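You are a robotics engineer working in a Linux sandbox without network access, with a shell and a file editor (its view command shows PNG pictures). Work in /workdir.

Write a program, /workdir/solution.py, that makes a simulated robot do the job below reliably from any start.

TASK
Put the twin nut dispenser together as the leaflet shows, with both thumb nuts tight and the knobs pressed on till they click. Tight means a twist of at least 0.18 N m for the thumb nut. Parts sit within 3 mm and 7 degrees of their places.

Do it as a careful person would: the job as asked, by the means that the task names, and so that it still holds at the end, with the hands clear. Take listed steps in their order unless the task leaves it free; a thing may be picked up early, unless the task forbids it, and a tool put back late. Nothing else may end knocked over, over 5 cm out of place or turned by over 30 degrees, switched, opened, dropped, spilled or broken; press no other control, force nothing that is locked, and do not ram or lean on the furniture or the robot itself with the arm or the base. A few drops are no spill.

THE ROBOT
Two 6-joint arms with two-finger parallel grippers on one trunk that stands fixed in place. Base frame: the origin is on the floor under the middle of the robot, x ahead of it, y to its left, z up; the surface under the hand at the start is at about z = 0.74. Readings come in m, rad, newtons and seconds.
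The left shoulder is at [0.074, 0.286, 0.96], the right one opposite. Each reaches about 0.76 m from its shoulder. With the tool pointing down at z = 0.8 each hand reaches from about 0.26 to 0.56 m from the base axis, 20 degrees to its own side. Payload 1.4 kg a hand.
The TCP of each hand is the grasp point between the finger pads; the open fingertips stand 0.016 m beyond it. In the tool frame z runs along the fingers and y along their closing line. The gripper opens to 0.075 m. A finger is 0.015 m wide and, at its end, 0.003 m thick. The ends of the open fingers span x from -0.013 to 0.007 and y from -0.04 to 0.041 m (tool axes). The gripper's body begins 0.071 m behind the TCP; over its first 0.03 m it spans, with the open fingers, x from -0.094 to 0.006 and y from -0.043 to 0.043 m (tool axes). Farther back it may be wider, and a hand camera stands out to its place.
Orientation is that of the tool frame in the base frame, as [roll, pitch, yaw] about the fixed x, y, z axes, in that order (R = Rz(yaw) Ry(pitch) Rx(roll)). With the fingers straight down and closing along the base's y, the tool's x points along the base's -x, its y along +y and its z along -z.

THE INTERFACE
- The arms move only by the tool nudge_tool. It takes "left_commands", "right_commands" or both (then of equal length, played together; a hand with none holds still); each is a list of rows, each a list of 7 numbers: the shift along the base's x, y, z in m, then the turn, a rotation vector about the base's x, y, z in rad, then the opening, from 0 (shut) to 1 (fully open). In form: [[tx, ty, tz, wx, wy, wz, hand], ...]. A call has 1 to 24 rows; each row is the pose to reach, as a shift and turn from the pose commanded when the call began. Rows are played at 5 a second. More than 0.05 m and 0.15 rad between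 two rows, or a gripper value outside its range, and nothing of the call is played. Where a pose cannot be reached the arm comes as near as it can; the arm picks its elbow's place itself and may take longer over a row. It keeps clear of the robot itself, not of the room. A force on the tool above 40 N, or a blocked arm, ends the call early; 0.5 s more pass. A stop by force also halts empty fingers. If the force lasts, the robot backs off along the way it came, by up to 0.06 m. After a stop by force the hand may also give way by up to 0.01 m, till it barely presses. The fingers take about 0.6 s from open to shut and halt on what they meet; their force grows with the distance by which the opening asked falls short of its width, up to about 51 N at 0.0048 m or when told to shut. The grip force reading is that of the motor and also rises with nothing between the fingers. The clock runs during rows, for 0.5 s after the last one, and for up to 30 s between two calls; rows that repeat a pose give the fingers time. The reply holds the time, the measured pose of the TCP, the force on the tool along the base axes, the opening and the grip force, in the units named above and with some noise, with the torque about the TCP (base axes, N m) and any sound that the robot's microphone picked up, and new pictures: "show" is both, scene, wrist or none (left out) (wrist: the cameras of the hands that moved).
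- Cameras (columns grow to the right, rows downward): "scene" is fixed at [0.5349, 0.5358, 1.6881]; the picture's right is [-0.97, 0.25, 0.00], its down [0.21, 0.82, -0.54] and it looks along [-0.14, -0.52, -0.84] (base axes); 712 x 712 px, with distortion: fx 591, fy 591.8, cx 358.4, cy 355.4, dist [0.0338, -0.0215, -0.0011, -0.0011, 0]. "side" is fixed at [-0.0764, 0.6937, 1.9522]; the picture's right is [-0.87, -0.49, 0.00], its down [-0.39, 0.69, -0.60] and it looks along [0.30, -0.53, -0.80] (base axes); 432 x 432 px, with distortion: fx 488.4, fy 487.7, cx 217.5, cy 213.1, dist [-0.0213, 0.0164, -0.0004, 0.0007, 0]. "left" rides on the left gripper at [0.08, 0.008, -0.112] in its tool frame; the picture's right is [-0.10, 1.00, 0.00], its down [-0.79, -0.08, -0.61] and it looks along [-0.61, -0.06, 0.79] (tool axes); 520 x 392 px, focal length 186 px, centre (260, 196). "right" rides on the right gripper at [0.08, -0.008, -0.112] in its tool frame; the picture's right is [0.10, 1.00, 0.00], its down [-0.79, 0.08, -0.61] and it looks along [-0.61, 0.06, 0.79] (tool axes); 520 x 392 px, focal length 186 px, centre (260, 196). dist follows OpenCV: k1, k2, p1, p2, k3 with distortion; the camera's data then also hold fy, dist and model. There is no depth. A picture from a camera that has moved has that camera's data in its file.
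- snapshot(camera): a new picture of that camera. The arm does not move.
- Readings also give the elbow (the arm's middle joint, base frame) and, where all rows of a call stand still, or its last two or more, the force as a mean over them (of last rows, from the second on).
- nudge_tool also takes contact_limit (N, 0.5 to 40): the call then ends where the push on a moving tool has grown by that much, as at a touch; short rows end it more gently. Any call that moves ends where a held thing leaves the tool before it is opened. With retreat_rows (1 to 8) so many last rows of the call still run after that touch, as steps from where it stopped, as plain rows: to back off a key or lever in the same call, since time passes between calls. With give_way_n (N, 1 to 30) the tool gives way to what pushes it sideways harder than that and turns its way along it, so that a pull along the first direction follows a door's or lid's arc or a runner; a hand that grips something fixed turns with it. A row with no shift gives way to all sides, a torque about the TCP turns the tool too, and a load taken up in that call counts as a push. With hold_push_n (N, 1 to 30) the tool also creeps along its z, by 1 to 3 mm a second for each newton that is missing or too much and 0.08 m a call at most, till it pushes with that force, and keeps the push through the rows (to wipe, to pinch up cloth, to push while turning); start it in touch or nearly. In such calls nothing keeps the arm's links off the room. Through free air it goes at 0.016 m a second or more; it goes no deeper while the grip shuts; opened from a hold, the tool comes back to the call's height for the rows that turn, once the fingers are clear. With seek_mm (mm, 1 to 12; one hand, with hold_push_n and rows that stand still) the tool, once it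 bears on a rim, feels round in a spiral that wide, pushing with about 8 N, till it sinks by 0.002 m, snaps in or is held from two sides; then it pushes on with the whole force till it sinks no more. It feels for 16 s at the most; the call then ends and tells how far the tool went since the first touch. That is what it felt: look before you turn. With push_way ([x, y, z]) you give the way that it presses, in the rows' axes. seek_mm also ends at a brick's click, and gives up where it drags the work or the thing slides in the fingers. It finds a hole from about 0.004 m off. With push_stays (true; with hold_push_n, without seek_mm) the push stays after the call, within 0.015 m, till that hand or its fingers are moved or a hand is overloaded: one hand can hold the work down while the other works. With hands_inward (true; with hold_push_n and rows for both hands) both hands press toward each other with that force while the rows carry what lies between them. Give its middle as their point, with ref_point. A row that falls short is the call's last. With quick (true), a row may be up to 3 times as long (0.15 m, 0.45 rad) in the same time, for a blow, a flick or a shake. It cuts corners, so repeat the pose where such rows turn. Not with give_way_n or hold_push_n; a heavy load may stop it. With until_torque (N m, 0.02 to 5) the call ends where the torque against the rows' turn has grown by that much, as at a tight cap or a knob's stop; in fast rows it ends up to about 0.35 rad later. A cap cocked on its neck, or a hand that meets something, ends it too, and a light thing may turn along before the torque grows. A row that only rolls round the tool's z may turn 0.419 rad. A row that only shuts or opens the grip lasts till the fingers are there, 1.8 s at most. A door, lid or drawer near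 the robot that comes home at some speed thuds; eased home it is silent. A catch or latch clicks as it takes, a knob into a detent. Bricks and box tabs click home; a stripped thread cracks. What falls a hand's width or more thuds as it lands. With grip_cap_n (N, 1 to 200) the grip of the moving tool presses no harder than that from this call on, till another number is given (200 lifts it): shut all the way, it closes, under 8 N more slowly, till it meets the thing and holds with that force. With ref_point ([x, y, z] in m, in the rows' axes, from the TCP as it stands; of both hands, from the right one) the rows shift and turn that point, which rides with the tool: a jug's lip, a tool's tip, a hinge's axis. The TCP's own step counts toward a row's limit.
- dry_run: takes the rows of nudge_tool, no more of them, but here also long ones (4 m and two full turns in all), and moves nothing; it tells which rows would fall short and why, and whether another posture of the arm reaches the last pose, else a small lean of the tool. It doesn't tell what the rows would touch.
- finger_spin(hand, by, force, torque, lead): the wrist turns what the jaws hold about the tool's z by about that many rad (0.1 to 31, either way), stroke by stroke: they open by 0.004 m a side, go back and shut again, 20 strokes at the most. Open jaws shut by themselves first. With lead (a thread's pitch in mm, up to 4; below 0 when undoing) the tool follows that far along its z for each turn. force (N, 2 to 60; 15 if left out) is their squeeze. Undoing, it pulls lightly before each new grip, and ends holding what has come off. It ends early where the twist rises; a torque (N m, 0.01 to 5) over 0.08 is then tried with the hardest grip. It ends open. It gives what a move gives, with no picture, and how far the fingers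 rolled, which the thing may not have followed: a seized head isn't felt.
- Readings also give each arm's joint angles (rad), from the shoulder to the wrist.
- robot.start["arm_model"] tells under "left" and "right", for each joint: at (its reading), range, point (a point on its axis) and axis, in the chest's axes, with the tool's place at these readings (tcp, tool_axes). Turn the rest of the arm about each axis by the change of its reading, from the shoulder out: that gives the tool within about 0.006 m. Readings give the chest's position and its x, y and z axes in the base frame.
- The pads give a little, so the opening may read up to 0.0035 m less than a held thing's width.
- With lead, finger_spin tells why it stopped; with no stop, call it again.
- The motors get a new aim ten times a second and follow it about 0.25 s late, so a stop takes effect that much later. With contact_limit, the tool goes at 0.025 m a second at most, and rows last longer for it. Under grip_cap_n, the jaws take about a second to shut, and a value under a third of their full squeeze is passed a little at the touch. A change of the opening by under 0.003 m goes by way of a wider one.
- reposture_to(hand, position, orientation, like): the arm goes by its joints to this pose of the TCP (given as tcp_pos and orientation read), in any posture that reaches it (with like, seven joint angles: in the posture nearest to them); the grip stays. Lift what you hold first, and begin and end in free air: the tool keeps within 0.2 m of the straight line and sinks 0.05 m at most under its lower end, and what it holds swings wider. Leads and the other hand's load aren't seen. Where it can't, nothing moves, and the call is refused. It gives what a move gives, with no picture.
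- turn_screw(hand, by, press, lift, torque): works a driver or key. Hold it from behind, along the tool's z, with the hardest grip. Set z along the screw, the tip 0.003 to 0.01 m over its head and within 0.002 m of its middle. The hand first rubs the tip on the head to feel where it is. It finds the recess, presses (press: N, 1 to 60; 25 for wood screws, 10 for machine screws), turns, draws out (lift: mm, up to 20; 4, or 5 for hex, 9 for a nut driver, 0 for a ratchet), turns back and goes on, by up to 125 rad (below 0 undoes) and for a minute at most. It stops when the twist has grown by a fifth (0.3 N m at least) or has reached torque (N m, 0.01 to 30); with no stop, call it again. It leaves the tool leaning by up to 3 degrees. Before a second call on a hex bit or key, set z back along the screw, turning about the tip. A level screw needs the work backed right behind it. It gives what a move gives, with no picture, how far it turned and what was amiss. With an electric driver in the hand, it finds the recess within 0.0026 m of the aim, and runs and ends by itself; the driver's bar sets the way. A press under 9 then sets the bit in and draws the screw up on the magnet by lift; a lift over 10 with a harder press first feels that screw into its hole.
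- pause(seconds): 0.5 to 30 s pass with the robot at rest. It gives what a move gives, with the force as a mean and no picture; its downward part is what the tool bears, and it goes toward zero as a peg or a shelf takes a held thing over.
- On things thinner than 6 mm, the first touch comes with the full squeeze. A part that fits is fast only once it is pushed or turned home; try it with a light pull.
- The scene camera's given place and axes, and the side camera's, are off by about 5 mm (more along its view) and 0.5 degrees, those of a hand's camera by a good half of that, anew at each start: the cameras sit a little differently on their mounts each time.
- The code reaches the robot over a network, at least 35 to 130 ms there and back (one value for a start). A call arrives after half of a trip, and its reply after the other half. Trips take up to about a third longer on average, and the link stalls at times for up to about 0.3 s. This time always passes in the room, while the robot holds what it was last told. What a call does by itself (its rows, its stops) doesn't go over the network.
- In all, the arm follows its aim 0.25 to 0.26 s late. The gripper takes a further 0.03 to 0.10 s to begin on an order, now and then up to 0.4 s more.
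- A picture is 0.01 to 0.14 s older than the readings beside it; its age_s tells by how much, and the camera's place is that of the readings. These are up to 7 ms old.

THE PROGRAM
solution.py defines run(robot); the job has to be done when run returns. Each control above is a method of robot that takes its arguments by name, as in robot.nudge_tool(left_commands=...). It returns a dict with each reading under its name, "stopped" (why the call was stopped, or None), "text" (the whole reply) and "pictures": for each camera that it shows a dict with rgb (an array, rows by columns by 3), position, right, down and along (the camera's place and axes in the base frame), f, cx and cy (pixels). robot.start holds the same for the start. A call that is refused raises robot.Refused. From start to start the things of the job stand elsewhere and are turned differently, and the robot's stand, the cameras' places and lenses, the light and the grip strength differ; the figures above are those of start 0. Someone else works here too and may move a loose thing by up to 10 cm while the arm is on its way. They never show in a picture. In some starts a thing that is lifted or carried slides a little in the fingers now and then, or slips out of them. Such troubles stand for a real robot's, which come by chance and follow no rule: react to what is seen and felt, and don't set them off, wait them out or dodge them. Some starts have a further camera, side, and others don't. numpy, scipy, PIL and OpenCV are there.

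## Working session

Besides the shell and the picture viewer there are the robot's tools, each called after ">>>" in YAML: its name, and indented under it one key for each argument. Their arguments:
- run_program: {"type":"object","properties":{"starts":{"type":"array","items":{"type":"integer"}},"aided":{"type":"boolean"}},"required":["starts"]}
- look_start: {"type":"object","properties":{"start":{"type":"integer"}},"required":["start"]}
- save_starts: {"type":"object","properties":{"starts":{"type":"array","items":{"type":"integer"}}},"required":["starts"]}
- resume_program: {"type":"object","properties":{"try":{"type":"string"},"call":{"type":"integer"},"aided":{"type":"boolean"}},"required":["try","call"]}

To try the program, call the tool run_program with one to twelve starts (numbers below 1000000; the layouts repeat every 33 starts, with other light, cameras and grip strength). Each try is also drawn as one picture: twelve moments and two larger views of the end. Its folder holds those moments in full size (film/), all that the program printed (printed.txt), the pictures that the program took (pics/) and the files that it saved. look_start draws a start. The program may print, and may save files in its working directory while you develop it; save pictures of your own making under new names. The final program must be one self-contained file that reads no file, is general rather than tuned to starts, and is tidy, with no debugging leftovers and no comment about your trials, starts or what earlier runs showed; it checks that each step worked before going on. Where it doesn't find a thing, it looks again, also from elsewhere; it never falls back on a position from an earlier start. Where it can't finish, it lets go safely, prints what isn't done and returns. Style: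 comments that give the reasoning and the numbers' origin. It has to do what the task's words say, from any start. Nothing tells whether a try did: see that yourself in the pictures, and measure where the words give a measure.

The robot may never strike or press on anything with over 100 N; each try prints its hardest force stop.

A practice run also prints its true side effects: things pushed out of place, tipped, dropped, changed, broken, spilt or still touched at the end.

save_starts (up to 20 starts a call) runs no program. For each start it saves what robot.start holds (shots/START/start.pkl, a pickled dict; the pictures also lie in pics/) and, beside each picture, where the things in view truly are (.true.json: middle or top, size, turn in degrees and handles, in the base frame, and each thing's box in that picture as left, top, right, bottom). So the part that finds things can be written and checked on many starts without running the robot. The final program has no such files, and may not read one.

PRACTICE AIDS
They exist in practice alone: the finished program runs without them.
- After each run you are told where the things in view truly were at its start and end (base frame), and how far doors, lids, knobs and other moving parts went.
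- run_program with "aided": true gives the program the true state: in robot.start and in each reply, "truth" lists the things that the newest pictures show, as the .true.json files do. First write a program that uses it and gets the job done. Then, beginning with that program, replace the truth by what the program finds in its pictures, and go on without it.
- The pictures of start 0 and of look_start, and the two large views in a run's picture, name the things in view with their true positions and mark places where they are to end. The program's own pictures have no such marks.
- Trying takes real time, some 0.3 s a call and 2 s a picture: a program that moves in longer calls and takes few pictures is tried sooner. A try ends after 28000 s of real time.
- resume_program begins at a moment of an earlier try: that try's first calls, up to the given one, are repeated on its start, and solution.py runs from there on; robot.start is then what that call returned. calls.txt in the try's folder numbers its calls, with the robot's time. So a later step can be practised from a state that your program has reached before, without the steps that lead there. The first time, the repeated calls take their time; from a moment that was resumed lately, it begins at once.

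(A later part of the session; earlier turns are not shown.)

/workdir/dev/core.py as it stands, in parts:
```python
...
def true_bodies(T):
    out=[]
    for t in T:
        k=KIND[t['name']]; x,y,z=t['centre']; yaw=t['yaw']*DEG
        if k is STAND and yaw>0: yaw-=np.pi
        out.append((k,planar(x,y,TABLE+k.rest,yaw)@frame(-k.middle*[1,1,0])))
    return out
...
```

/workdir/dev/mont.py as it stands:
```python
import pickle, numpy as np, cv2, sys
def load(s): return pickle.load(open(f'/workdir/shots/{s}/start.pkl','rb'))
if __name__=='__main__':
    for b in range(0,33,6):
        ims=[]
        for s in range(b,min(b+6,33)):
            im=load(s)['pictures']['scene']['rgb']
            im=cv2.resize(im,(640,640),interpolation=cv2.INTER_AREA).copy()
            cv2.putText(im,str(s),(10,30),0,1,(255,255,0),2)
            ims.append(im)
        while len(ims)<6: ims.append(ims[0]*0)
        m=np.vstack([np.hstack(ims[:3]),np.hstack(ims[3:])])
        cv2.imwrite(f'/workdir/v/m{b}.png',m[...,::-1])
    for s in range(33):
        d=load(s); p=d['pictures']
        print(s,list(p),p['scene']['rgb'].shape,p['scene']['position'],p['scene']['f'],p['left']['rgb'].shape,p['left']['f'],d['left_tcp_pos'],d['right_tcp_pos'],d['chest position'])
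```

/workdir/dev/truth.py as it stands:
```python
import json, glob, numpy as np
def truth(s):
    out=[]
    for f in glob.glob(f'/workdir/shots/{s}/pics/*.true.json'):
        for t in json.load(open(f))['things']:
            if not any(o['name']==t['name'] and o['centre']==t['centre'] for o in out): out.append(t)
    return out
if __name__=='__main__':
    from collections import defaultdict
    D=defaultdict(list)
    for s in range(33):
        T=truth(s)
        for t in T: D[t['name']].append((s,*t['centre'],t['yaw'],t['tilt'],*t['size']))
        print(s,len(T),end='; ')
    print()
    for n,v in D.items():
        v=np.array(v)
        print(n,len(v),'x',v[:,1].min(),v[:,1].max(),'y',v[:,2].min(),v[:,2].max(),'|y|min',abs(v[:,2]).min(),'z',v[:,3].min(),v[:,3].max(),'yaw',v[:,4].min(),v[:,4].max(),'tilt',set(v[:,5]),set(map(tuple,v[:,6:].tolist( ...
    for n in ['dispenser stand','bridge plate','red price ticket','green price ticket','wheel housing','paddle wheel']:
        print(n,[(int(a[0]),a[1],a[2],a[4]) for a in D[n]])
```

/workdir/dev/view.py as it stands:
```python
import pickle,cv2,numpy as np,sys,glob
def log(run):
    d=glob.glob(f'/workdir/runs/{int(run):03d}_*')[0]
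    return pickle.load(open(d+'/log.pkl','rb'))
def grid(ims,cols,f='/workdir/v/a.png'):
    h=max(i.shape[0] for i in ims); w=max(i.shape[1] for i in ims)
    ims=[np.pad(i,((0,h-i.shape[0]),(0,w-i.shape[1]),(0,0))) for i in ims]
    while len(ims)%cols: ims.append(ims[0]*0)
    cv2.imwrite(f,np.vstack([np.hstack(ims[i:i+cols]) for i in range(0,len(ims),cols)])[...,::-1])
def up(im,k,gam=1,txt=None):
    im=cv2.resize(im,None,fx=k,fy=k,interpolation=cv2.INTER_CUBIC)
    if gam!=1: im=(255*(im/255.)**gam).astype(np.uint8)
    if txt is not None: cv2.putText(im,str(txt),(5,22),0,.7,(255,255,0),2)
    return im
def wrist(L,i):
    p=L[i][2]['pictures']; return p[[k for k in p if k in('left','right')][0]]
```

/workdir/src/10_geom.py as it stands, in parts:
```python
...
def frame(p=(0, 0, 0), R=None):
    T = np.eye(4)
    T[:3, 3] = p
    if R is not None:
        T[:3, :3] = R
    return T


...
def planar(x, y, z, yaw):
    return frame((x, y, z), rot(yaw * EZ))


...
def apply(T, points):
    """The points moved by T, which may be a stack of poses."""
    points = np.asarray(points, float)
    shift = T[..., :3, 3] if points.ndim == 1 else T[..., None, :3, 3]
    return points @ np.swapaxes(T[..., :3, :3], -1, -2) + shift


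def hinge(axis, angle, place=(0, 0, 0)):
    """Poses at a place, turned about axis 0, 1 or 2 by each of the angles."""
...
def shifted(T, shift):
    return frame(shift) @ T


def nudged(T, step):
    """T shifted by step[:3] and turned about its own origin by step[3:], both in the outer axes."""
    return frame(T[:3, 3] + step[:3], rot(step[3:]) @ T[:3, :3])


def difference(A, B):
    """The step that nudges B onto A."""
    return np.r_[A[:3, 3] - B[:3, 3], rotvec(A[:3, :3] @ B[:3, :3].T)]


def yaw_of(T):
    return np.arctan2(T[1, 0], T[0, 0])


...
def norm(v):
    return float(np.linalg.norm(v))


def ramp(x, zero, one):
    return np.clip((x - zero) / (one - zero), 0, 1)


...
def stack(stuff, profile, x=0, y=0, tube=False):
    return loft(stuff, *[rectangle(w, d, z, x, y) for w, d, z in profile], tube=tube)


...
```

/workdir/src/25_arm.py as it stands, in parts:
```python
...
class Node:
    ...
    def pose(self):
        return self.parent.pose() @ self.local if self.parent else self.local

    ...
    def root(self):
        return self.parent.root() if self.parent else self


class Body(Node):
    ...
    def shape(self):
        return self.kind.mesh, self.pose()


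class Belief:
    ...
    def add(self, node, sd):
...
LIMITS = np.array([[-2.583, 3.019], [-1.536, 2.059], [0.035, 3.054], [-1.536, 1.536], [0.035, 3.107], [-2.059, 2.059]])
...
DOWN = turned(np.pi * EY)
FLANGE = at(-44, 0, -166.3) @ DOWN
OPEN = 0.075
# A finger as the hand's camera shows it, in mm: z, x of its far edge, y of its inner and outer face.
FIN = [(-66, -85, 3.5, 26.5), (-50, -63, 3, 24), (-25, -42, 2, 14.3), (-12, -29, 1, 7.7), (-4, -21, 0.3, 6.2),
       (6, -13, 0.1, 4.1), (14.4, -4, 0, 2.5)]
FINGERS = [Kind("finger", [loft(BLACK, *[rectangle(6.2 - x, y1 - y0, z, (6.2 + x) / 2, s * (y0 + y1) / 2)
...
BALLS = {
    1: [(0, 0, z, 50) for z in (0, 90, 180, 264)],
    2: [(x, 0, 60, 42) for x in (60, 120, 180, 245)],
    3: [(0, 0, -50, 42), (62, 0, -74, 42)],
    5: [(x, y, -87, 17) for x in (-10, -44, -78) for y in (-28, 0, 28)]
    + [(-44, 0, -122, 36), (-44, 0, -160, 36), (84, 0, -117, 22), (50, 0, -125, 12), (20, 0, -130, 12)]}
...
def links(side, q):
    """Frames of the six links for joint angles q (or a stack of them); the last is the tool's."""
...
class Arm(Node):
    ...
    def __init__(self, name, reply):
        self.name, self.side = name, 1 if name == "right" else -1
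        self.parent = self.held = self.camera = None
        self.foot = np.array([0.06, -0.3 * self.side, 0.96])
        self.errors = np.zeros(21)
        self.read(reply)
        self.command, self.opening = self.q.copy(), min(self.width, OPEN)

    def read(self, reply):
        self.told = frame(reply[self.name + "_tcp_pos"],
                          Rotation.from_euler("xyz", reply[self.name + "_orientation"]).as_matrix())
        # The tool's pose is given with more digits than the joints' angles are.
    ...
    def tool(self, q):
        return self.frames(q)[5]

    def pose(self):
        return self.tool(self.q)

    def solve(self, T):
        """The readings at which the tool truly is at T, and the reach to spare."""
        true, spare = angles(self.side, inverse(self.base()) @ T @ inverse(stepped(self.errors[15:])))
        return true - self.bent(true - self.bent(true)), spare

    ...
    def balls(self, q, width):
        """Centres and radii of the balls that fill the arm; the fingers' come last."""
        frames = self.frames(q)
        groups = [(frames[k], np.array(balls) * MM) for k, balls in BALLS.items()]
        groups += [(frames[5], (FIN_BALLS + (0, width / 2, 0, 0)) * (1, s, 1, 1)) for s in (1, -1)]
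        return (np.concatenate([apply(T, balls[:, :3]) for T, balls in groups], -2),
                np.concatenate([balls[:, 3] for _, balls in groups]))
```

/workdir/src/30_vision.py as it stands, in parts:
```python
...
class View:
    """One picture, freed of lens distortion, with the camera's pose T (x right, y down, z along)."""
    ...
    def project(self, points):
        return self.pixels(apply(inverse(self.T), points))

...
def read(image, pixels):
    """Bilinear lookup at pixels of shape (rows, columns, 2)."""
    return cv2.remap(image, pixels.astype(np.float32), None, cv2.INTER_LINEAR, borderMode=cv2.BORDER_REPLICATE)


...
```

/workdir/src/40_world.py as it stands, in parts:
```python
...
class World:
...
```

View /workdir/v/a.png

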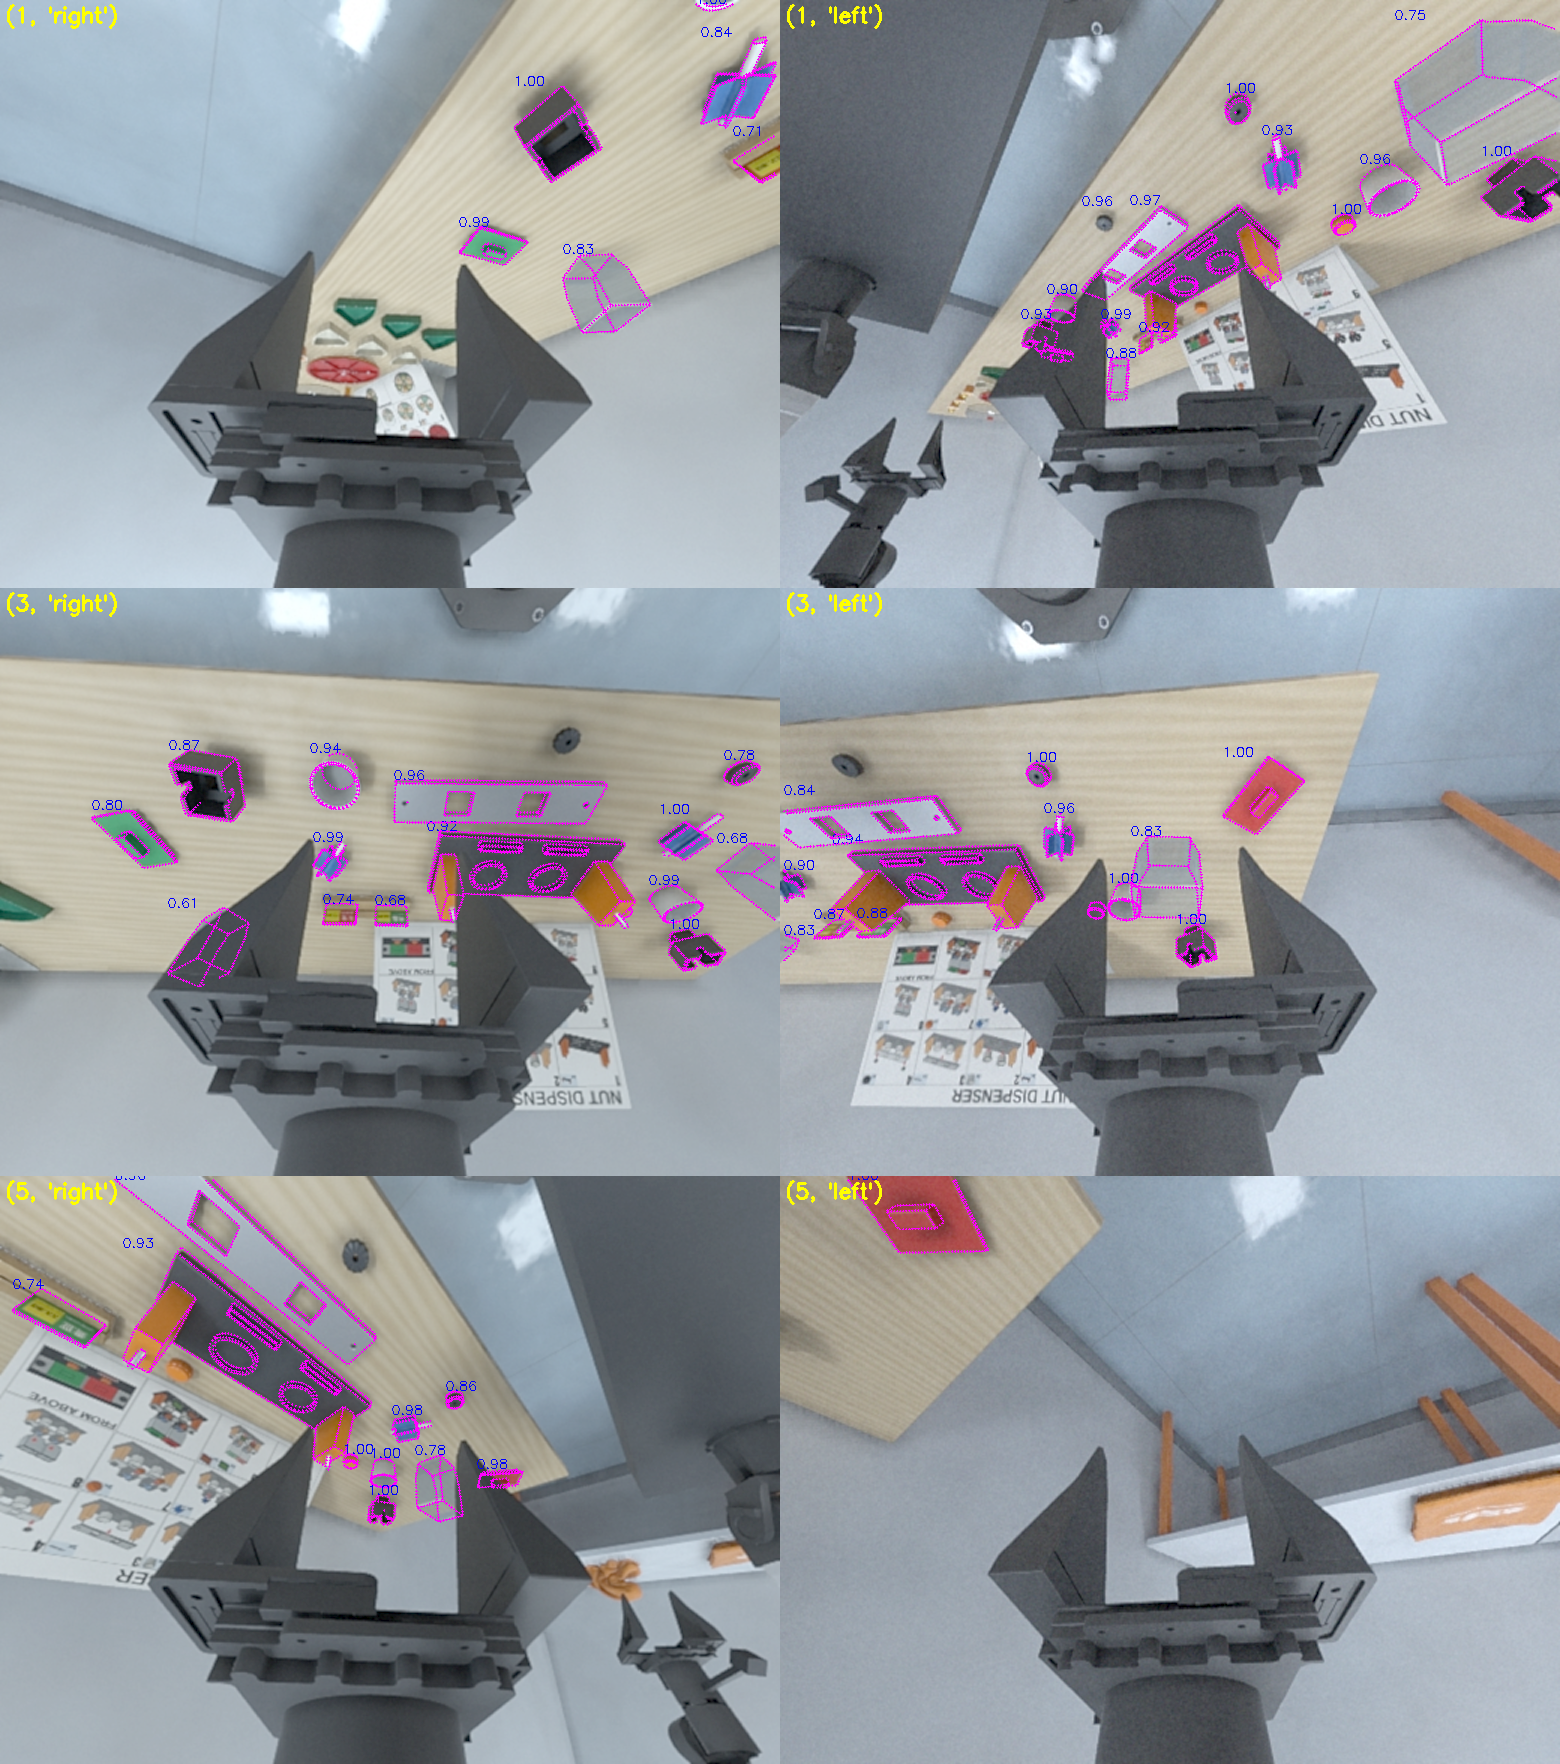

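```bash
cd /workdir/dev; cat > t_plat.py <<'E'
from core import *
ims=[]
for s in (0,26,7,11):
    d=load(s); v=View(d['pictures']['side' if s!=0 else 'scene'])
    g=np.mgrid[0.35:-0.35:-.002,0.7:-0.7:-.002]; P=np.stack([g[0],g[1],g[0]*0+.893],-1)
    im=up(read(v.rgb,v.project(P)),1,.6)
    for x in(0,.1,.2): cv2.line(im,(0,int((.35-x)/.002)),(700,int((.35-x)/.002)),(255,0,0))
    for y in(-.3,0,.3): cv2.line(im,(int((.7-y)/.002),0),(int((.7-y)/.002),350),(255,0,0))
    ims.append(im)
grid(ims,2)
import json; print(json.load(open('/workdir/shots/0/pics/000_scene.true.json'))['things'][:2])
E
python t_plat.py; cat /workdir/runs/009*/calls.txt | head -8
```

```text
[{'name': 'dispenser stand', 'centre': [0.503, -0.05, 0.795], 'size': [0.27, 0.113, 0.11], 'yaw': -90.0, 'tilt': 0, 'foot_top_z': [0.74, 0.85], 'box': [251, 285, 339, 440]}, {'name': 'bridge plate', 'centre': [0.352, 0.053, 0.745], 'size': [0.262, 0.054, 0.01], 'yaw': -76.0, 'tilt': 0, 'foot_top_z': [0.74, 0.75], 'box': [340, 338, 438, 466]}]
1 2.4 s nudge_tool
2 4.4 s nudge_tool
3 6.4 s nudge_tool
4 8.5 s nudge_tool
5 10.6 s nudge_tool
6 13.3 s nudge_tool
7 14.9 s nudge_tool
8 16.7 s nudge_tool
```

View /workdir/v/a.png

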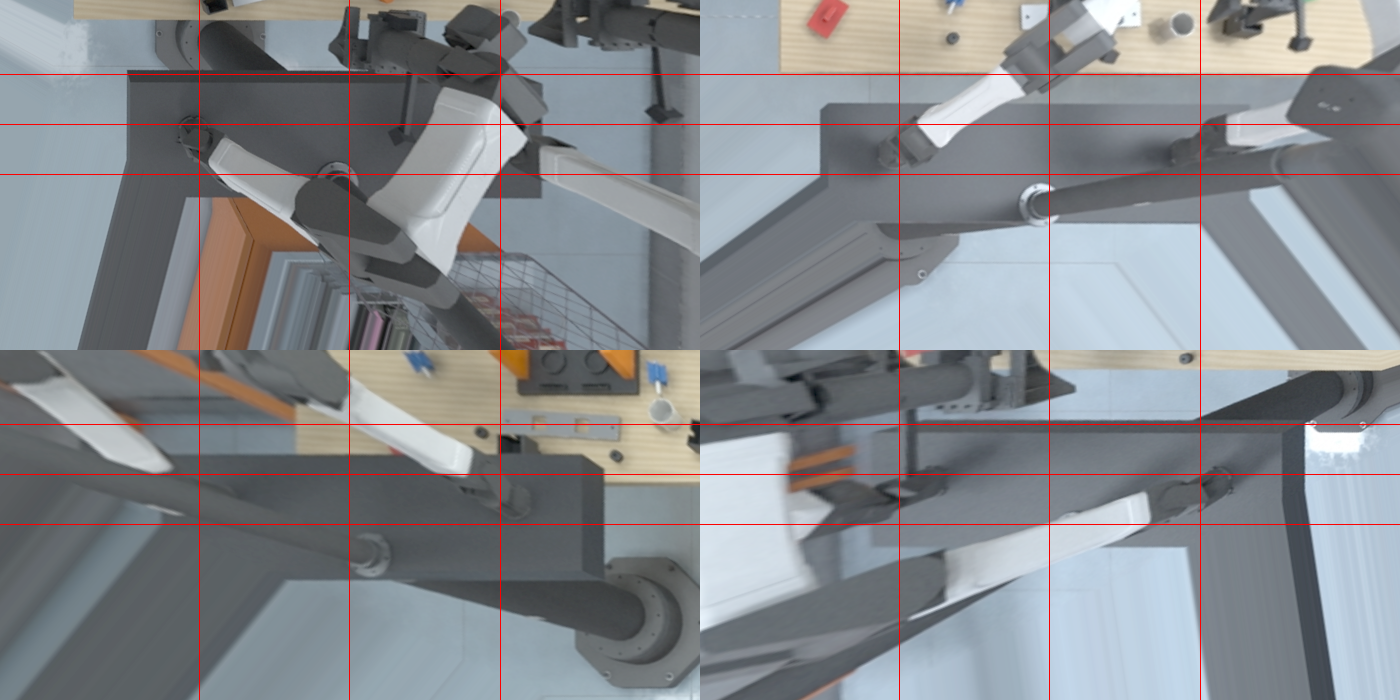

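```bash
cd /workdir; cat > src/50_plan.py <<'E'


# ------------------------------------------------------------------ keeping clear

# The robot's own deck, pole and the arms' feet, in the base frame.
TRUNK = np.array([(-150, 160, -470, 470, 0, 830), (-100, 0, -50, 50, 830, 1700),
                  (15, 105, 255, 345, 830, 930), (15, 105, -345, -255, 830, 930)]).reshape(-1, 3, 2) * MM


def skin(kind):
    """Points all over a part's boxes, 30 mm apart at the most."""
    return np.vstack([np.stack(np.meshgrid(*[np.linspace(a, b, 2 + int((b - a) / 0.03)) for a, b in box]), -1)
                      .reshape(-1, 3) for box in kind.boxes])


class Room:
    """All that one arm has to keep clear of: the table, the robot, and the bodies but for those left out."""

    def __init__(self, world, arm, without=(), extra=(), other_arm=True):
        self.arm = arm
        placed_kinds = [(b.kind, b.pose()) for b in world.bodies if b not in without and b.root() is not arm]
        boxes = [(T @ frame(box.mean(1)), np.diff(box)[:, 0] / 2, kind.period == 0)
                 for kind, T in [*placed_kinds, *extra] for box in kind.boxes]
        self.poses, self.halves, self.round = (np.array(x) for x in zip(*boxes))
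        self.other = next(a.balls(a.q, a.width) for a in world.arms.values() if a is not arm) if other_arm else None

    def distance(self, points):
        """Distance of each point (last axis x, y, z) from the nearest body or the table."""
        flat = points.reshape(-1, 3)
        least = flat[:, 2] - TABLE
        for T, half, is_round in zip(self.poses, self.halves, self.round):
            extent = abs(T[:3, :3]) @ half + 0.09
            near = np.flatnonzero(np.all(abs(flat - T[:3, 3]) < extent, axis=1))
            if len(near):
                local = (flat[near] - T[:3, 3]) @ T[:3, :3]
                gap = abs(local) - half
                if is_round:
                    gap = np.c_[np.hypot(local[:, 0], local[:, 1]) - half[0], gap[:, 2]]
                outside = np.linalg.norm(np.maximum(gap, 0), axis=1) + np.minimum(gap.max(1), 0)
                least[near] = np.minimum(least[near], outside)
        return least.reshape(points.shape[:-1])

    def clearance(self, q, width, load=None):
        """Free room round the arm at each of the readings q. load is a held part's kind and pose in the tool.
        The fingers are placed more exactly than the rest, which counts as thicker."""
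        centres, radii = self.arm.balls(q, width)
        hand = len(BALLS[1])
        centres, radii = centres[:, hand:], radii[hand:] + 5 * MM * (radii[hand:] > 11.9 * MM)
        if load:
            points = apply(self.arm.tool(q) @ load[1], skin(load[0]))
            centres, radii = np.concatenate([centres, points], 1), np.r_[radii, np.zeros(points.shape[1])]
        free = self.distance(centres)
        for box in TRUNK:
            gap = np.maximum(abs(centres - box.mean(1)) - np.diff(box)[:, 0] / 2, 0)
            free = np.minimum(free, np.linalg.norm(gap, axis=2) - 0.01)
        free = (free - radii).min(1)
        if self.other:
            spots, sizes = (x[self.other[1] > 0.011] for x in self.other)
            squares = (centres ** 2).sum(2)[..., None] - 2 * centres @ spots.T + (spots ** 2).sum(1)
            free = np.minimum(free, (np.sqrt(np.maximum(squares, 0)) - sizes - radii[:, None]).min((1, 2)) - 0.015)
        return free


def strain(q, spare):
    """A cost that grows as an arm nears its full reach or a joint's end, and is infinite beyond."""
    margin = np.minimum(q - LIMITS[:, 0], LIMITS[:, 1] - q).min(-1)
    cost = 1.5 * ramp(spare, 0.05, 0.008) ** 2 + ramp(margin, 0.3, 0.06) ** 2 + 0.08 * q[..., 5] ** 2
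    return np.where((spare > 0.008) & (margin > 0.06) & (abs(q[..., 0]) < 1.9), cost + 0.1 * (q[..., 4] - 1.57) ** 2, np.inf)


def posture_cost(room, poses, shifts, width):
    """The cost of working at each of the tool poses and at these shifts from them."""
    q, spare = room.arm.solve(np.array([shifted(poses, shift) for shift in shifts]))
    cost = strain(q, spare).max(0)
    fit = np.flatnonzero(np.isfinite(cost))
    if len(fit):
        free = room.clearance(q[:, fit].reshape(-1, 6), width).reshape(len(shifts), -1)
        # The fingertips may come near the table, so the poses are judged a little higher up.
        free = free.min(0)
        cost[fit] += np.where(free > 0.5 * MM, 1.5 * ramp(free, 8 * MM, 0) ** 2, np.inf)
    return cost


def between(a, b, step=0.06):
    return np.linspace(a, b, 2 + int(abs(b - a).max() / step))


def route(room, start, goal, width, load=None):
    """Readings to pass on the way from start to goal: the shortest of some detours that keeps 25 mm clear,
    or as much as the two ends allow. Also gives by how much it falls short of that."""
    arm = room.arm

    def exits(q):
        T = arm.tool(q)
        back = T[:3, 2]
        shifts = [d * way for d in (0.04, 0.09, 0.16) for way in (EZ, -back, (EZ - back) * 0.7, -back * (1, 1, 0))]
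        near, spare = arm.solve(np.array([shifted(T, shift) for shift in shifts]))
        raised = [q - (0, a, 0, 0, 0, 0) for a in (0.12, 0.25, 0.45)]
        folded = [np.r_[q[0], a, b, c, np.pi / 2, q[5] * k] for a, b, c in ((-0.2, 1.75, 1.1), (-0.6, 2.2, 1.0)) for k in (1, 0)]
        return [q, *near[np.isfinite(strain(near, spare))], *raised, *folded]

    ends = arm.tool(np.array([start, goal]))[:, :3, 3]
    given = room.clearance(np.array([start, goal]), width, load)

    def shortfall(a, b):
        q = between(a, b)
        away = np.linalg.norm(arm.tool(q)[:, None, :3, 3] - ends, axis=2)
        needed = np.minimum(0.025, (given - 2 * MM + 0.2 * away).min(1))
        return max((needed - room.clearance(q, width, load)).max(), 0)

    def length(a, b):
        return np.max(abs(b - a) * (1.5, 1.5, 1.2, 1, 1, 1)) + 0.2 * norm(b - a)

    outs = [(q, shortfall(start, q)) for q in exits(start)]
    ins = [(q, shortfall(q, goal)) for q in exits(goal)]
    ways = sorted(((length(start, a) + length(a, b) + length(b, goal) + 300 * max(lack_a, lack_b), i, j)
                   for i, (a, lack_a) in enumerate(outs) for j, (b, lack_b) in enumerate(ins)))
    best = np.inf, None, None
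    for cost, i, j in ways:
        if cost >= best[0]:
            break
        lack = shortfall(outs[i][0], ins[j][0])
        if cost + 300 * lack < best[0]:
            best = cost + 300 * lack, [outs[i][0], ins[j][0], goal], max(lack, outs[i][1], ins[j][1])
    return best[1:]


# ------------------------------------------------------------------ grips

class Grip:
    """A way to hold a part: the fingers close to width round the point (x, y), with their tips at height tip
    (mm, the part's axes). The tool leans by tilt toward yaw, which is across the closing line."""

    def __init__(self, tip, width, tilt, yaw=90, x=0, y=0, gap=10, cost=0.0):
        lean = tilt * DEG
        below = 9 * np.cos(lean) + (7.4 if tilt > 0 else 3) * abs(np.sin(lean))
        # The middle of the fingertip's pad is 7 mm beyond the TCP.
        self.T = at(x, y, tip + below) @ hinge(2, yaw * DEG) @ hinge(1, -lean) @ DOWN @ at(1, 0, -7)
        self.width, self.opening = width * MM, min((width + 2 * gap) * MM, OPEN)
        self.tilt, self.cost = tilt, cost + ((tilt - 12) / 45) ** 2


def leaning(first, last, **how):
    return [Grip(tilt=tilt, **how) for tilt in range(first, last + 1, 6)]


LID_GRIPS = leaning(-6, 66, tip=13.5, width=34) + leaning(-6, 66, tip=13.5, width=12, yaw=0)
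TICKET_GRIPS = leaning(0, 66, tip=24, width=54)
GRIPS = {
    CUP: leaning(-6, 60, tip=27, width=54),
    # With a finger in each square hole, the plate hangs in balance and the camera sees both studs.
    PLATE: leaning(-6, 54, tip=2, width=62.4),
    NUT: leaning(0, 54, tip=3.5, width=25.4),
    HOUSING: leaning(-6, 66, tip=44, width=58)
    + [g for x in (-16, 16) for g in leaning(-6, 66, tip=44, width=48, yaw=0, x=x, cost=1)],
    # By the two upper vanes: the lower ones leave the fingers no room in the housing.
    WHEEL: leaning(-6, 54, tip=7, width=21.7, gap=8) + leaning(-6, 54, tip=7, width=21.7, gap=8, yaw=-90),
    KNOB: leaning(-30, 54, tip=3.5, width=29.4),
    HOPPER: leaning(-6, 78, tip=88, width=55.3, yaw=0)
    + leaning(-6, 66, tip=88, width=2.5, x=41.5, gap=12, cost=0.5) + leaning(-6, 66, tip=88, width=2.5, x=-41.5, gap=12, cost=0.5),
    RED_LID: LID_GRIPS, GREEN_LID: LID_GRIPS, RED_TICKET: TICKET_GRIPS, GREEN_TICKET: TICKET_GRIPS}


def likenesses(kind):
    """The turns about its z that leave a part as it was."""
    return hinge(2, np.arange(0, 2 * np.pi - 0.01, kind.period or 15 * DEG))


def grip_costs(room, kind, pose, shifts, grips, release=False):
    """For each grip, the cost of holding a part that stands at this pose, and the best of its like poses."""
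    poses = pose @ likenesses(kind)
    costs = np.full((len(grips), len(poses)), np.inf)
    widths = np.array([min(g.opening, g.width + 0.012) if release else g.opening for g in grips])
    for width in set(widths):
        rows = np.flatnonzero(widths == width)
        tools = np.array([poses @ grips[k].T for k in rows])
        costs[rows] = posture_cost(room, tools.reshape(-1, 4, 4), shifts, width).reshape(len(rows), -1)
    return costs.min(1), poses[costs.argmin(1)]
E
cat > src/60_motion.py <<'E'


# ------------------------------------------------------------------ moving

# How far each joint's command has to lead (rad) before friction lets the joint follow.
BAND = np.array([7, 20, 12, 12, 10, 8]) * 1e-3
# A shake that dies away leaves each joint at its command, whatever its friction. Elbow against
# shoulder and wrist, so that the tool itself moves little.
SHAKE = np.repeat([1.5, -1.35, 1.2, -1.05, 0.9, -0.7], 2)[:, None] * BAND * (1, 1, -1, 1, 1, 1)


class Trouble(Exception):
    """A step did not work out."""


class Mover:
    """Moves the arms through readings, and keeps the world's picture up to date."""

    def __init__(self, robot, world):
        self.robot, self.world = robot, world
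        self.reply = robot.start

    def call(self, name, **arguments):
        self.reply = getattr(self.robot, name)(**arguments)
        self.world.read(self.reply)
        return self.reply

    def picture(self, camera):
        return self.robot.snapshot(camera=camera)["pictures"][camera]

    @staticmethod
    def rows(arm, commands, opening):
        tools = links(arm.side, np.vstack([arm.command, *commands]))[5]
        return [[*map(float, difference(T, tools[0])), float(np.clip(opening / OPEN, 0, 1))] for T in tools[1:]]

    def play(self, arm, commands, opening=None, **options):
        """Plays joint commands, in as many calls as they need. Gives the last reply."""
        arm.opening = arm.opening if opening is None else opening
        commands = list(commands)
        while commands:
            rows = self.rows(arm, commands[:24], arm.opening)
            # Near half a turn, rotation vectors of neighbouring rows would lie far apart.
            count = next((k for k, row in enumerate(rows) if k and norm(row[3:6]) > 1.8), len(rows))
            if count < len(commands) < count + 3:
                count = max(count - 3, 1)
            self.call("nudge_tool", **{arm.name + "_commands": rows[:count]}, **options)
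            arm.command, commands = commands[count - 1], commands[count:]
            if self.reply["stopped"]:
                self.resume(arm)
                break
        return self.reply

    def resume(self, arm):
        """After a stop the command is not known, but the arm is near it."""
        arm.command = arm.q + arm.sag

    @staticmethod
    def paced(arm, stations, speed):
        """Readings row by row along straight lines between the stations; speed is a share of the most allowed."""
        fine = np.vstack([between(a, b, 0.02) for a, b in zip(stations, stations[1:])])
        tools = links(arm.side, fine)[5]
        shift = np.linalg.norm(np.diff(tools[:, :3, 3], axis=0), axis=1)
        turn = Rotation.from_matrix(tools[1:, :3, :3] @ tools[:-1, :3, :3].transpose(0, 2, 1)).magnitude()
        steps = np.max([shift / 0.036, turn / 0.105, abs(np.diff(fine, axis=0)).max(1) / 0.16], axis=0)
        time = np.r_[0, np.cumsum(steps / speed + 1e-9)]
        # The first and the last row are the shorter, to ease the arm in and out.
        count = int(np.ceil(time[-1] + (time[-1] > 1.5)))
        weights = np.ones(count)
        weights[[0, -1]] = 0.5 if count > 2 else 1
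        ticks = np.cumsum(weights) / weights.sum() * time[-1]
        return np.array([np.interp(ticks, time, joint) for joint in fine.T]).T

    @staticmethod
    def led(arm, path):
        """Commands for a path of readings: each joint's leads by its friction, in the way that it has to go."""
        commands, place = [], arm.q.copy()
        for q in path:
            moving = abs(q - place) > 1.5e-3
            commands.append(np.where(moving, q + np.sign(q - place) * arm.band, place) + arm.sag)
            place = np.where(moving, q, place)
        return commands

    def follow(self, arm, stations, speed=1.0, hold=1, **options):
        path = self.paced(arm, [arm.q, *stations], speed)
        commands = self.led(arm, path)
        before = np.vstack([arm.q, *path])[-2]
        reply = self.play(arm, commands + commands[-1:] * hold, **options)
        if not reply["stopped"]:
            self.learn(arm, np.sign(path[-1] - before) * (abs(path[-1] - before) > 4e-3))
        return reply

    @staticmethod
    def learn(arm, ways, known=None):
        """A joint that came to rest going one way shows its sag plus or minus its friction."""
        for j in np.flatnonzero(ways if known is None else known):
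            h = np.array([1, ways[j]])
            P = arm.doubt[j] + np.diag([(0.12 * BAND[j]) ** 2, (0.08 * BAND[j]) ** 2])
            gain = P @ h / (h @ P @ h + 2.5e-3 ** 2)
            miss = np.clip(arm.command[j] - arm.q[j] - arm.sag[j] - ways[j] * arm.band[j], -BAND[j], BAND[j])
            arm.sag[j] += gain[0] * miss
            arm.band[j] = np.clip(arm.band[j] + gain[1] * miss, 0.5 * BAND[j], 1.8 * BAND[j])
            arm.doubt[j] = P - np.outer(gain, h @ P)

    def line(self, arm, goal, speed=0.4, **options):
        """Takes the tool straight to a true pose."""
        start = arm.pose()
        step = difference(goal, start)
        poses = np.array([nudged(start, step * t) for t in np.linspace(0, 1, 6)[1:]])
        return self.follow(arm, arm.solve(poses)[0], speed, **options)

    def settle(self, arm, goal, **options):
        """Brings the tool exactly to a true pose nearby."""
        q = arm.solve(goal)[0]
        way = self.paced(arm, [arm.q, q], 0.5)[:-1] + arm.sag
        reply = self.play(arm, [*way, *(q + arm.sag + SHAKE * arm.band / BAND), q + arm.sag], **options)
        if not reply["stopped"]:
            self.learn(arm, np.zeros(6), known=np.ones(6))
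        return reply

    def travel(self, arm, goal, opening=None, **options):
        """Takes the tool to a true pose, round all that stands in the way."""
        load = (arm.held.kind, arm.held.local) if arm.held else None
        width = max(arm.width, opening or 0)
        stations, lack = route(Room(self.world, arm), arm.q, arm.solve(goal)[0], width, load)
        if lack > 0.012:
            raise Trouble("no free way for the %s arm" % arm.name)
        return self.follow(arm, stations, opening=opening, **options)

    def fingers(self, arm, opening, **options):
        return self.play(arm, [arm.command], opening, **options)
E
python - <<'E'
s=open('/workdir/src/25_arm.py').read()
s=s.replace('''        self.command, self.opening = self.q.copy(), min(self.width, OPEN)
''','''        self.command, self.opening = self.q.copy(), min(self.width, OPEN)
        # How far each joint hangs off its command and how far friction makes it trail, with their covariance.
        self.sag, self.band = np.zeros(6), BAND.copy()
        self.doubt = [np.eye(2) * (0.2 * band) ** 2 for band in BAND]
''')
s=s.replace('''OPEN = 0.075
''','''OPEN = 0.075
# How far each joint's command has to lead (rad) before friction lets the joint follow.
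BAND = np.array([7, 20, 12, 12, 10, 8]) * 1e-3
''')
open('/workdir/src/25_arm.py','w').write(s)
s=open('/workdir/src/60_motion.py').read()
s=s.replace('''# How far each joint's command has to lead (rad) before friction lets the joint follow.
BAND = np.array([7, 20, 12, 12, 10, 8]) * 1e-3
''','')
open('/workdir/src/60_motion.py','w').write(s)
E
cat > dev/t_plan.py <<'E'
from core import *
def seats(stand):
    for s in(-1,1): yield CUP,stand@at(s*48,0,12),.0075,s
    yield PLATE,stand@at(0,0,86),.024,0
    for s in(-1,1): yield NUT,stand@at(s*118,0,96),.014,s
    for s in(-1,1): yield HOUSING,stand@at(s*48,0,73),.023,s
    for s in(-1,1): yield WHEEL,stand@at(s*48,0,122.6),.031,s
    for s in(-1,1): yield KNOB,stand@at(s*48,-33,122.6)@hinge(0,np.pi/2),.012,s
    for s in(-1,1): yield HOPPER,stand@at(s*48,0,130),.006,s
    for s,k in((-1,RED_LID),(1,GREEN_LID)): yield k,stand@at(s*48,0,230),.008,s
    for s,k in((-1,RED_TICKET),(1,GREEN_TICKET)): yield k,stand@at(s*48,-57,12),.01,s
for st in map(int,sys.argv[1:]):
    w=World(load(st)); TB=true_bodies(truth(st))
    for k,T in TB: w.add(k,T,np.ones(6))
    stand=next(b for b in w.bodies if b.kind is STAND); done=[]; line=[]
    for k,T,entry,s in seats(stand.pose()):
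        c=[b for b in w.bodies if b.kind is k and b not in done]
        if not c: b=w.add(k,planar(5,5,.74,0),np.ones(6))
        else: b=max(c,key=lambda b:-s*b.pose()[1,3])
        G=GRIPS[k]; best=(np.inf,); bp=bg=np.inf
        for a in w.arms.values():
            room=Room(w,a,[b],other_arm=False)
            cp=grip_costs(room,k,b.pose(),[0*EZ,.035*EZ],G)[0] if c else np.zeros(len(G))
            cg=grip_costs(room,k,T,[0*EZ,(entry+.012)*T[:3,2]],G,True)[0]
            gc=np.array([g.cost for g in G]); t=cp+cg+gc; i=t.argmin(); bp=min(bp,(cp+gc).min()); bg=min(bg,(cg+gc).min())
            if t[i]<best[0]: best=(t[i],a.name[0],G[i].tilt)
        line.append(k.name[:3]+':'+('%s%d(%.1f)'%(best[1],best[2],best[0]) if best[0]<9 else 'RELAY(%.1f,%.1f)'%(bp,bg)))
        b.local=T; done.append(b)
    print(st,stand.pose()[:2,3].round(2),round(yaw_of(stand.pose())/DEG),*line)
E
cd dev; time python t_plan.py $(seq 0 32)
```

```text
0 [ 0.51 -0.05] -90 cup:l30(0.3) cup:r18(0.0) bri:r24(0.8) thu:l24(0.7) thu:r18(0.4) hou:l36(0.5) hou:r24(0.3) pad:RELAY(0.1,inf) pad:RELAY(0.0,inf) kno:l36(1.5) kno:l0(0.2) hop:l42(1.2) hop:r30(0.7) red:l48(1.1) gre:r36(0.4) red:r42(0.5) gre:r42(0.5)
1 [0.59 0.02] -105 cup:l36(0.3) cup:r36(0.6) bri:l42(1.2) thu:l42(1.0) thu:r30(0.5) hou:l42(0.5) hou:r48(0.8) pad:RELAY(0.0,inf) pad:RELAY(0.0,inf) kno:l-12(1.0) kno:l-6(0.2) hop:l54(2.5) hop:r60(2.5) red:l48(1.7) gre:r54(3.2) red:r54(1.9) gre:r42(0.5)
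2 [ 0.54 -0.01] -91 cup:l30(0.2) cup:r24(0.1) bri:r36(1.0) thu:l24(0.7) thu:r24(0.4) hou:l36(0.4) hou:r30(0.4) pad:RELAY(0.0,inf) pad:RELAY(0.0,inf) kno:l-6(0.6) kno:l0(0.2) hop:l42(1.0) hop:r36(1.0) red:l48(0.9) gre:r42(0.9) red:r42(0.5) gre:r42(0.5)
3 [ 0.5  -0.04] -83 cup:l24(0.1) cup:r18(0.0) bri:r24(0.8) thu:r42(2.7) thu:r18(0.4) hou:l30(0.4) hou:r24(0.1) pad:RELAY(0.0,inf) pad:RELAY(0.0,inf) kno:l-6(0.7) kno:l0(0.2) hop:l36(0.9) hop:r30(2.2) red:l48(1.2) gre:r36(0.6) red:r42(0.5) gre:r42(0.5)
4 [0.56 0.06] -114 cup:l30(0.2) cup:r30(0.3) bri:l30(0.9) thu:l36(0.9) thu:r24(0.4) hou:l36(0.3) hou:r42(2.6) pad:RELAY(0.0,inf) pad:RELAY(0.0,inf) kno:l36(1.7) kno:l-12(0.3) hop:l42(1.0) hop:r60(1.8) red:l48(0.7) gre:r48(2.7) red:RELAY(0.2,0.4) gre:r42(0.8)
5 [ 0.5 -0. ] -94 cup:l18(0.0) cup:r18(0.1) bri:l30(0.9) thu:RELAY(inf,0.4) thu:r18(0.4) hou:l24(0.2) hou:r24(0.1) pad:RELAY(0.0,inf) pad:RELAY(0.0,inf) kno:l-12(0.7) kno:l-6(0.3) hop:l30(0.7) hop:r48(0.8) red:l42(0.5) gre:r42(0.6) red:r48(0.8) gre:r42(0.5)
6 [0.57 0.15] -90 cup:l30(0.2) cup:l42(0.4) bri:l30(0.8) thu:l24(0.7) thu:l36(0.6) hou:l24(0.2) hou:RELAY(1.0,0.3) pad:RELAY(0.0,inf) pad:RELAY(0.0,inf) kno:RELAY(inf,0.2) kno:r0(0.2) hop:l42(1.0) hop:r66(2.0) red:l36(0.5) gre:RELAY(0.0,0.7) red:RELAY(0.5,0.5) gre:r48(0.8)
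7 [ 0.42 -0.34] -90 cup:r18(0.0) cup:r12(0.0) bri:r6(0.7) thu:r18(0.7) thu:r18(0.4) hou:r-6(0.8) hou:r12(0.0) pad:RELAY(0.0,inf) pad:RELAY(0.1,inf) kno:l-6(0.9) kno:r-24(0.8) hop:r30(0.7) hop:r36(0.8) red:RELAY(0.0,0.1) gre:r42(1.7) red:r42(0.5) gre:RELAY(0.0,0.5)
8 [ 0.61 -0.04] -82 cup:l48(0.8) cup:r36(0.3) bri:r42(1.2) thu:l36(2.2) thu:r36(0.6) hou:l60(3.0) hou:r42(0.5) pad:RELAY(0.1,inf) pad:RELAY(0.0,inf) kno:l0(0.6) kno:l6(0.2) hop:l54(1.5) hop:r48(1.2) red:r54(2.9) gre:r48(1.4) red:r48(0.7) gre:r42(0.5)
9 [0.48 0.04] -85 cup:l12(0.0) cup:r18(0.1) bri:l12(1.3) thu:l18(0.7) thu:r18(0.4) hou:l24(1.2) hou:r30(0.2) pad:RELAY(0.0,inf) pad:RELAY(0.0,inf) kno:l-6(1.1) kno:r-6(0.3) hop:l36(0.6) hop:r30(0.9) red:l30(0.4) gre:l48(1.1) red:r42(0.5) gre:r42(0.5)
10 [ 0.5  -0.04] -89 cup:l30(0.3) cup:r12(0.0) bri:r24(0.8) thu:l18(0.7) thu:r18(0.4) hou:l30(0.4) hou:r18(0.2) pad:RELAY(0.0,inf) pad:RELAY(0.0,inf) kno:l42(1.8) kno:l0(0.2) hop:l36(0.9) hop:r30(0.8) red:l48(2.0) gre:r36(0.6) red:r42(0.5) gre:r42(0.5)
11 [0.51 0.06] -94 cup:l18(0.0) cup:r24(0.1) bri:l24(0.8) thu:l36(1.0) thu:r24(0.4) hou:l24(0.3) hou:r60(1.4) pad:RELAY(0.0,inf) pad:RELAY(0.0,inf) kno:l-12(0.9) kno:l-6(0.2) hop:l36(0.8) hop:r42(1.0) red:l30(0.7) gre:RELAY(inf,0.7) red:r42(0.6) gre:r42(0.5)
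12 [0.58 0.05] -81 cup:l30(0.2) cup:r42(0.6) bri:l42(1.2) thu:l24(0.7) thu:r42(0.7) hou:l54(2.2) hou:r48(0.7) pad:RELAY(0.0,inf) pad:RELAY(0.2,inf) kno:l-18(1.2) kno:l0(0.2) hop:l66(1.9) hop:r54(1.4) red:l48(0.9) gre:r54(2.8) red:r42(0.6) gre:r48(0.7)
13 [0.51 0.1 ] -90 cup:l42(0.5) cup:r30(0.3) bri:l18(0.8) thu:l18(0.7) thu:r24(0.5) hou:l18(0.1) hou:r42(0.6) pad:RELAY(0.0,inf) pad:RELAY(0.0,inf) kno:l-12(0.7) kno:r-6(0.3) hop:l30(0.7) hop:r48(1.4) red:l30(0.4) gre:r54(2.6) red:r48(0.9) gre:r42(0.5)
14 [ 0.5  -0.09] -90 cup:l30(0.2) cup:r12(0.0) bri:r18(0.7) thu:l24(0.7) thu:r18(0.4) hou:l42(0.6) hou:r18(0.0) pad:RELAY(0.0,inf) pad:RELAY(0.0,inf) kno:l-6(0.6) kno:l0(0.2) hop:l54(1.5) hop:r24(0.7) red:l48(1.5) gre:r30(0.3) red:r42(0.5) gre:r42(0.5)
15 [0.55 0.16] -95 cup:l18(0.0) cup:l48(0.9) bri:l24(0.7) thu:l24(0.7) thu:l30(0.5) hou:l48(0.6) hou:r60(2.1) pad:RELAY(0.1,inf) pad:RELAY(0.0,inf) kno:RELAY(inf,0.3) kno:r0(0.2) hop:l48(1.1) hop:r72(2.1) red:l36(0.4) gre:RELAY(0.0,0.5) red:RELAY(0.2,0.4) gre:r54(1.0)
16 [ 0.5  -0.14] -90 cup:r42(0.4) cup:r12(0.0) bri:r18(0.7) thu:r24(0.8) thu:r18(0.4) hou:l48(0.9) hou:r18(0.1) pad:RELAY(0.0,inf) pad:RELAY(0.0,inf) kno:r-12(2.0) kno:l6(0.2) hop:l48(1.6) hop:r30(0.7) red:l54(3.1) gre:r30(0.3) red:r42(0.6) gre:r42(0.5)
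17 [0.59 0.03] -106 cup:l48(1.0) cup:r36(0.6) bri:l42(1.1) thu:l36(1.0) thu:r30(0.5) hou:l42(0.6) hou:r54(1.2) pad:RELAY(0.0,inf) pad:RELAY(0.0,inf) kno:l48(3.0) kno:l-6(0.2) hop:l48(1.2) hop:r60(1.5) red:l48(1.2) gre:RELAY(0.0,1.1) red:r60(2.5) gre:r42(0.5)
18 [0.44 0.01] -68 cup:l12(0.0) cup:r12(0.0) bri:l-6(2.2) thu:l0(0.9) thu:r18(0.4) hou:l6(0.2) hou:r12(1.4) pad:RELAY(0.0,inf) pad:RELAY(0.0,inf) kno:l30(0.8) kno:l18(0.4) hop:l18(0.3) hop:r24(0.8) red:l24(0.3) gre:r30(0.5) red:r42(0.5) gre:r42(0.5)
19 [0.53 0.27] -82 cup:l30(0.2) cup:l12(0.0) bri:l18(0.7) thu:l18(0.7) thu:l24(0.4) hou:l18(0.2) hou:RELAY(2.2,0.1) pad:RELAY(inf,inf) pad:RELAY(0.0,inf) kno:l-18(0.8) kno:r6(0.1) hop:l24(0.8) hop:RELAY(0.3,0.8) red:RELAY(inf,0.2) gre:l36(0.6) red:l54(1.8) gre:l42(0.5)
20 [0.48 0.19] -69 cup:l12(0.0) cup:l18(0.1) bri:l6(0.8) thu:l18(0.7) thu:l24(0.4) hou:l12(0.1) hou:l48(0.8) pad:RELAY(0.0,inf) pad:RELAY(0.0,inf) kno:l-12(0.9) kno:r-6(0.2) hop:l48(0.9) hop:r54(1.4) red:l24(0.3) gre:r54(3.2) red:r48(0.8) gre:r42(0.5)
21 [ 0.52 -0.09] -89 cup:r24(0.2) cup:r18(0.0) bri:r24(0.8) thu:l30(0.8) thu:r18(0.4) hou:l42(0.7) hou:r24(0.1) pad:RELAY(0.0,inf) pad:RELAY(0.0,inf) kno:l-6(0.8) kno:l0(0.2) hop:l48(1.2) hop:r66(2.5) red:l48(2.1) gre:RELAY(0.0,0.4) red:r54(0.9) gre:r48(0.9)
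22 [ 0.58 -0.06] -94 cup:r36(0.3) cup:r30(0.2) bri:r36(1.1) thu:l36(0.9) thu:r24(0.4) hou:r48(0.7) hou:r36(0.3) pad:RELAY(0.0,inf) pad:RELAY(0.0,inf) kno:l-6(0.8) kno:l0(0.2) hop:l60(1.7) hop:r72(2.5) red:l54(2.5) gre:r48(0.8) red:r54(0.9) gre:r54(0.9)
23 [ 0.48 -0.05] -87 cup:r18(0.0) cup:r12(0.0) bri:RELAY(0.8,0.0) thu:l24(0.7) thu:r18(0.4) hou:l24(0.7) hou:r18(0.0) pad:RELAY(0.0,inf) pad:RELAY(0.0,inf) kno:l-6(0.7) kno:l0(0.2) hop:l48(0.8) hop:r30(0.7) red:l48(0.8) gre:r30(0.5) red:r42(0.5) gre:r42(0.5)
24 [ 0.51 -0.02] -90 cup:l24(0.1) cup:r18(0.0) bri:r30(0.9) thu:l24(0.7) thu:r18(0.4) hou:l30(0.2) hou:r30(0.3) pad:RELAY(0.0,inf) pad:RELAY(0.4,inf) kno:l-6(0.6) kno:l0(0.2) hop:l36(0.9) hop:r30(0.7) red:l42(0.7) gre:r42(0.5) red:r42(0.5) gre:r42(0.5)
25 [ 0.52 -0.01] -99 cup:l24(0.1) cup:r18(0.1) bri:l36(1.0) thu:l24(0.7) thu:r18(0.4) hou:l30(0.4) hou:r24(0.7) pad:RELAY(0.0,inf) pad:RELAY(0.0,inf) kno:l-12(0.7) kno:l-6(0.2) hop:l36(1.9) hop:r48(0.9) red:l42(0.9) gre:r42(0.8) red:r42(0.5) gre:r42(0.5)
26 [ 0.5  -0.09] -91 cup:l30(0.3) cup:r12(0.0) bri:r18(0.7) thu:l24(0.7) thu:r18(0.4) hou:l42(0.6) hou:r18(0.1) pad:RELAY(0.0,inf) pad:RELAY(0.0,inf) kno:l30(1.2) kno:l0(0.2) hop:l42(1.0) hop:r60(1.5) red:l48(1.3) gre:r30(0.3) red:r42(0.5) gre:r42(0.5)
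27 [0.52 0.05] -87 cup:l18(0.0) cup:r24(0.3) bri:l30(0.8) thu:l30(1.0) thu:r24(0.4) hou:l24(0.2) hou:r36(0.4) pad:RELAY(0.0,inf) pad:RELAY(0.0,inf) kno:l-12(0.8) kno:r-6(0.2) hop:l54(1.2) hop:r42(1.1) red:l36(0.5) gre:l48(1.0) red:r42(0.5) gre:r42(0.5)
28 [0.49 0.11] -88 cup:l12(0.0) cup:r30(0.2) bri:l18(0.7) thu:l18(0.7) thu:r24(0.4) hou:l12(0.0) hou:r42(0.6) pad:RELAY(0.0,inf) pad:RELAY(0.0,inf) kno:l-12(0.7) kno:r-6(0.3) hop:l30(0.7) hop:r60(1.4) red:l48(1.6) gre:r48(1.8) red:r48(0.8) gre:r42(0.5)
29 [0.46 0.33] -93 cup:l6(0.0) cup:l42(0.5) bri:l18(0.7) thu:l18(0.7) thu:l18(0.4) hou:l24(1.3) hou:l6(0.2) pad:RELAY(0.0,inf) pad:RELAY(0.0,inf) kno:l-18(1.1) kno:r-6(0.5) hop:l54(1.9) hop:RELAY(2.1,0.5) red:l30(0.3) gre:l18(0.3) red:l42(0.5) gre:l42(0.5)
30 [ 0.6  -0.02] -100 cup:l42(0.6) cup:r36(0.4) bri:l48(1.4) thu:l42(1.1) thu:r30(0.5) hou:l48(0.9) hou:r42(0.7) pad:RELAY(0.0,inf) pad:RELAY(0.0,inf) kno:l-6(0.6) kno:l0(0.1) hop:l54(1.4) hop:r48(1.2) red:l54(2.9) gre:r48(2.0) red:r48(0.7) gre:r42(0.5)
31 [ 0.51 -0.01] -97 cup:l24(0.1) cup:r18(0.0) bri:RELAY(0.7,0.3) thu:l24(0.7) thu:r18(0.4) hou:l30(0.4) hou:r30(0.4) pad:RELAY(0.0,inf) pad:RELAY(0.0,inf) kno:l-12(0.7) kno:l-6(0.2) hop:l36(0.8) hop:r30(0.7) red:l42(0.8) gre:r48(1.4) red:r48(0.8) gre:r42(0.5)
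32 [0.53 0.05] -102 cup:l24(0.1) cup:l24(0.1) bri:l30(0.9) thu:l36(0.9) thu:r24(0.4) hou:l24(0.3) hou:RELAY(inf,0.3) pad:RELAY(0.0,inf) pad:RELAY(0.1,inf) kno:l-12(0.8) kno:r0(0.3) hop:l36(1.1) hop:r54(1.0) red:l36(0.7) gre:r48(1.6) red:r54(1.2) gre:r42(0.6)
real	0m16.109s
user	0m16.112s
sys	0m0.072s
```

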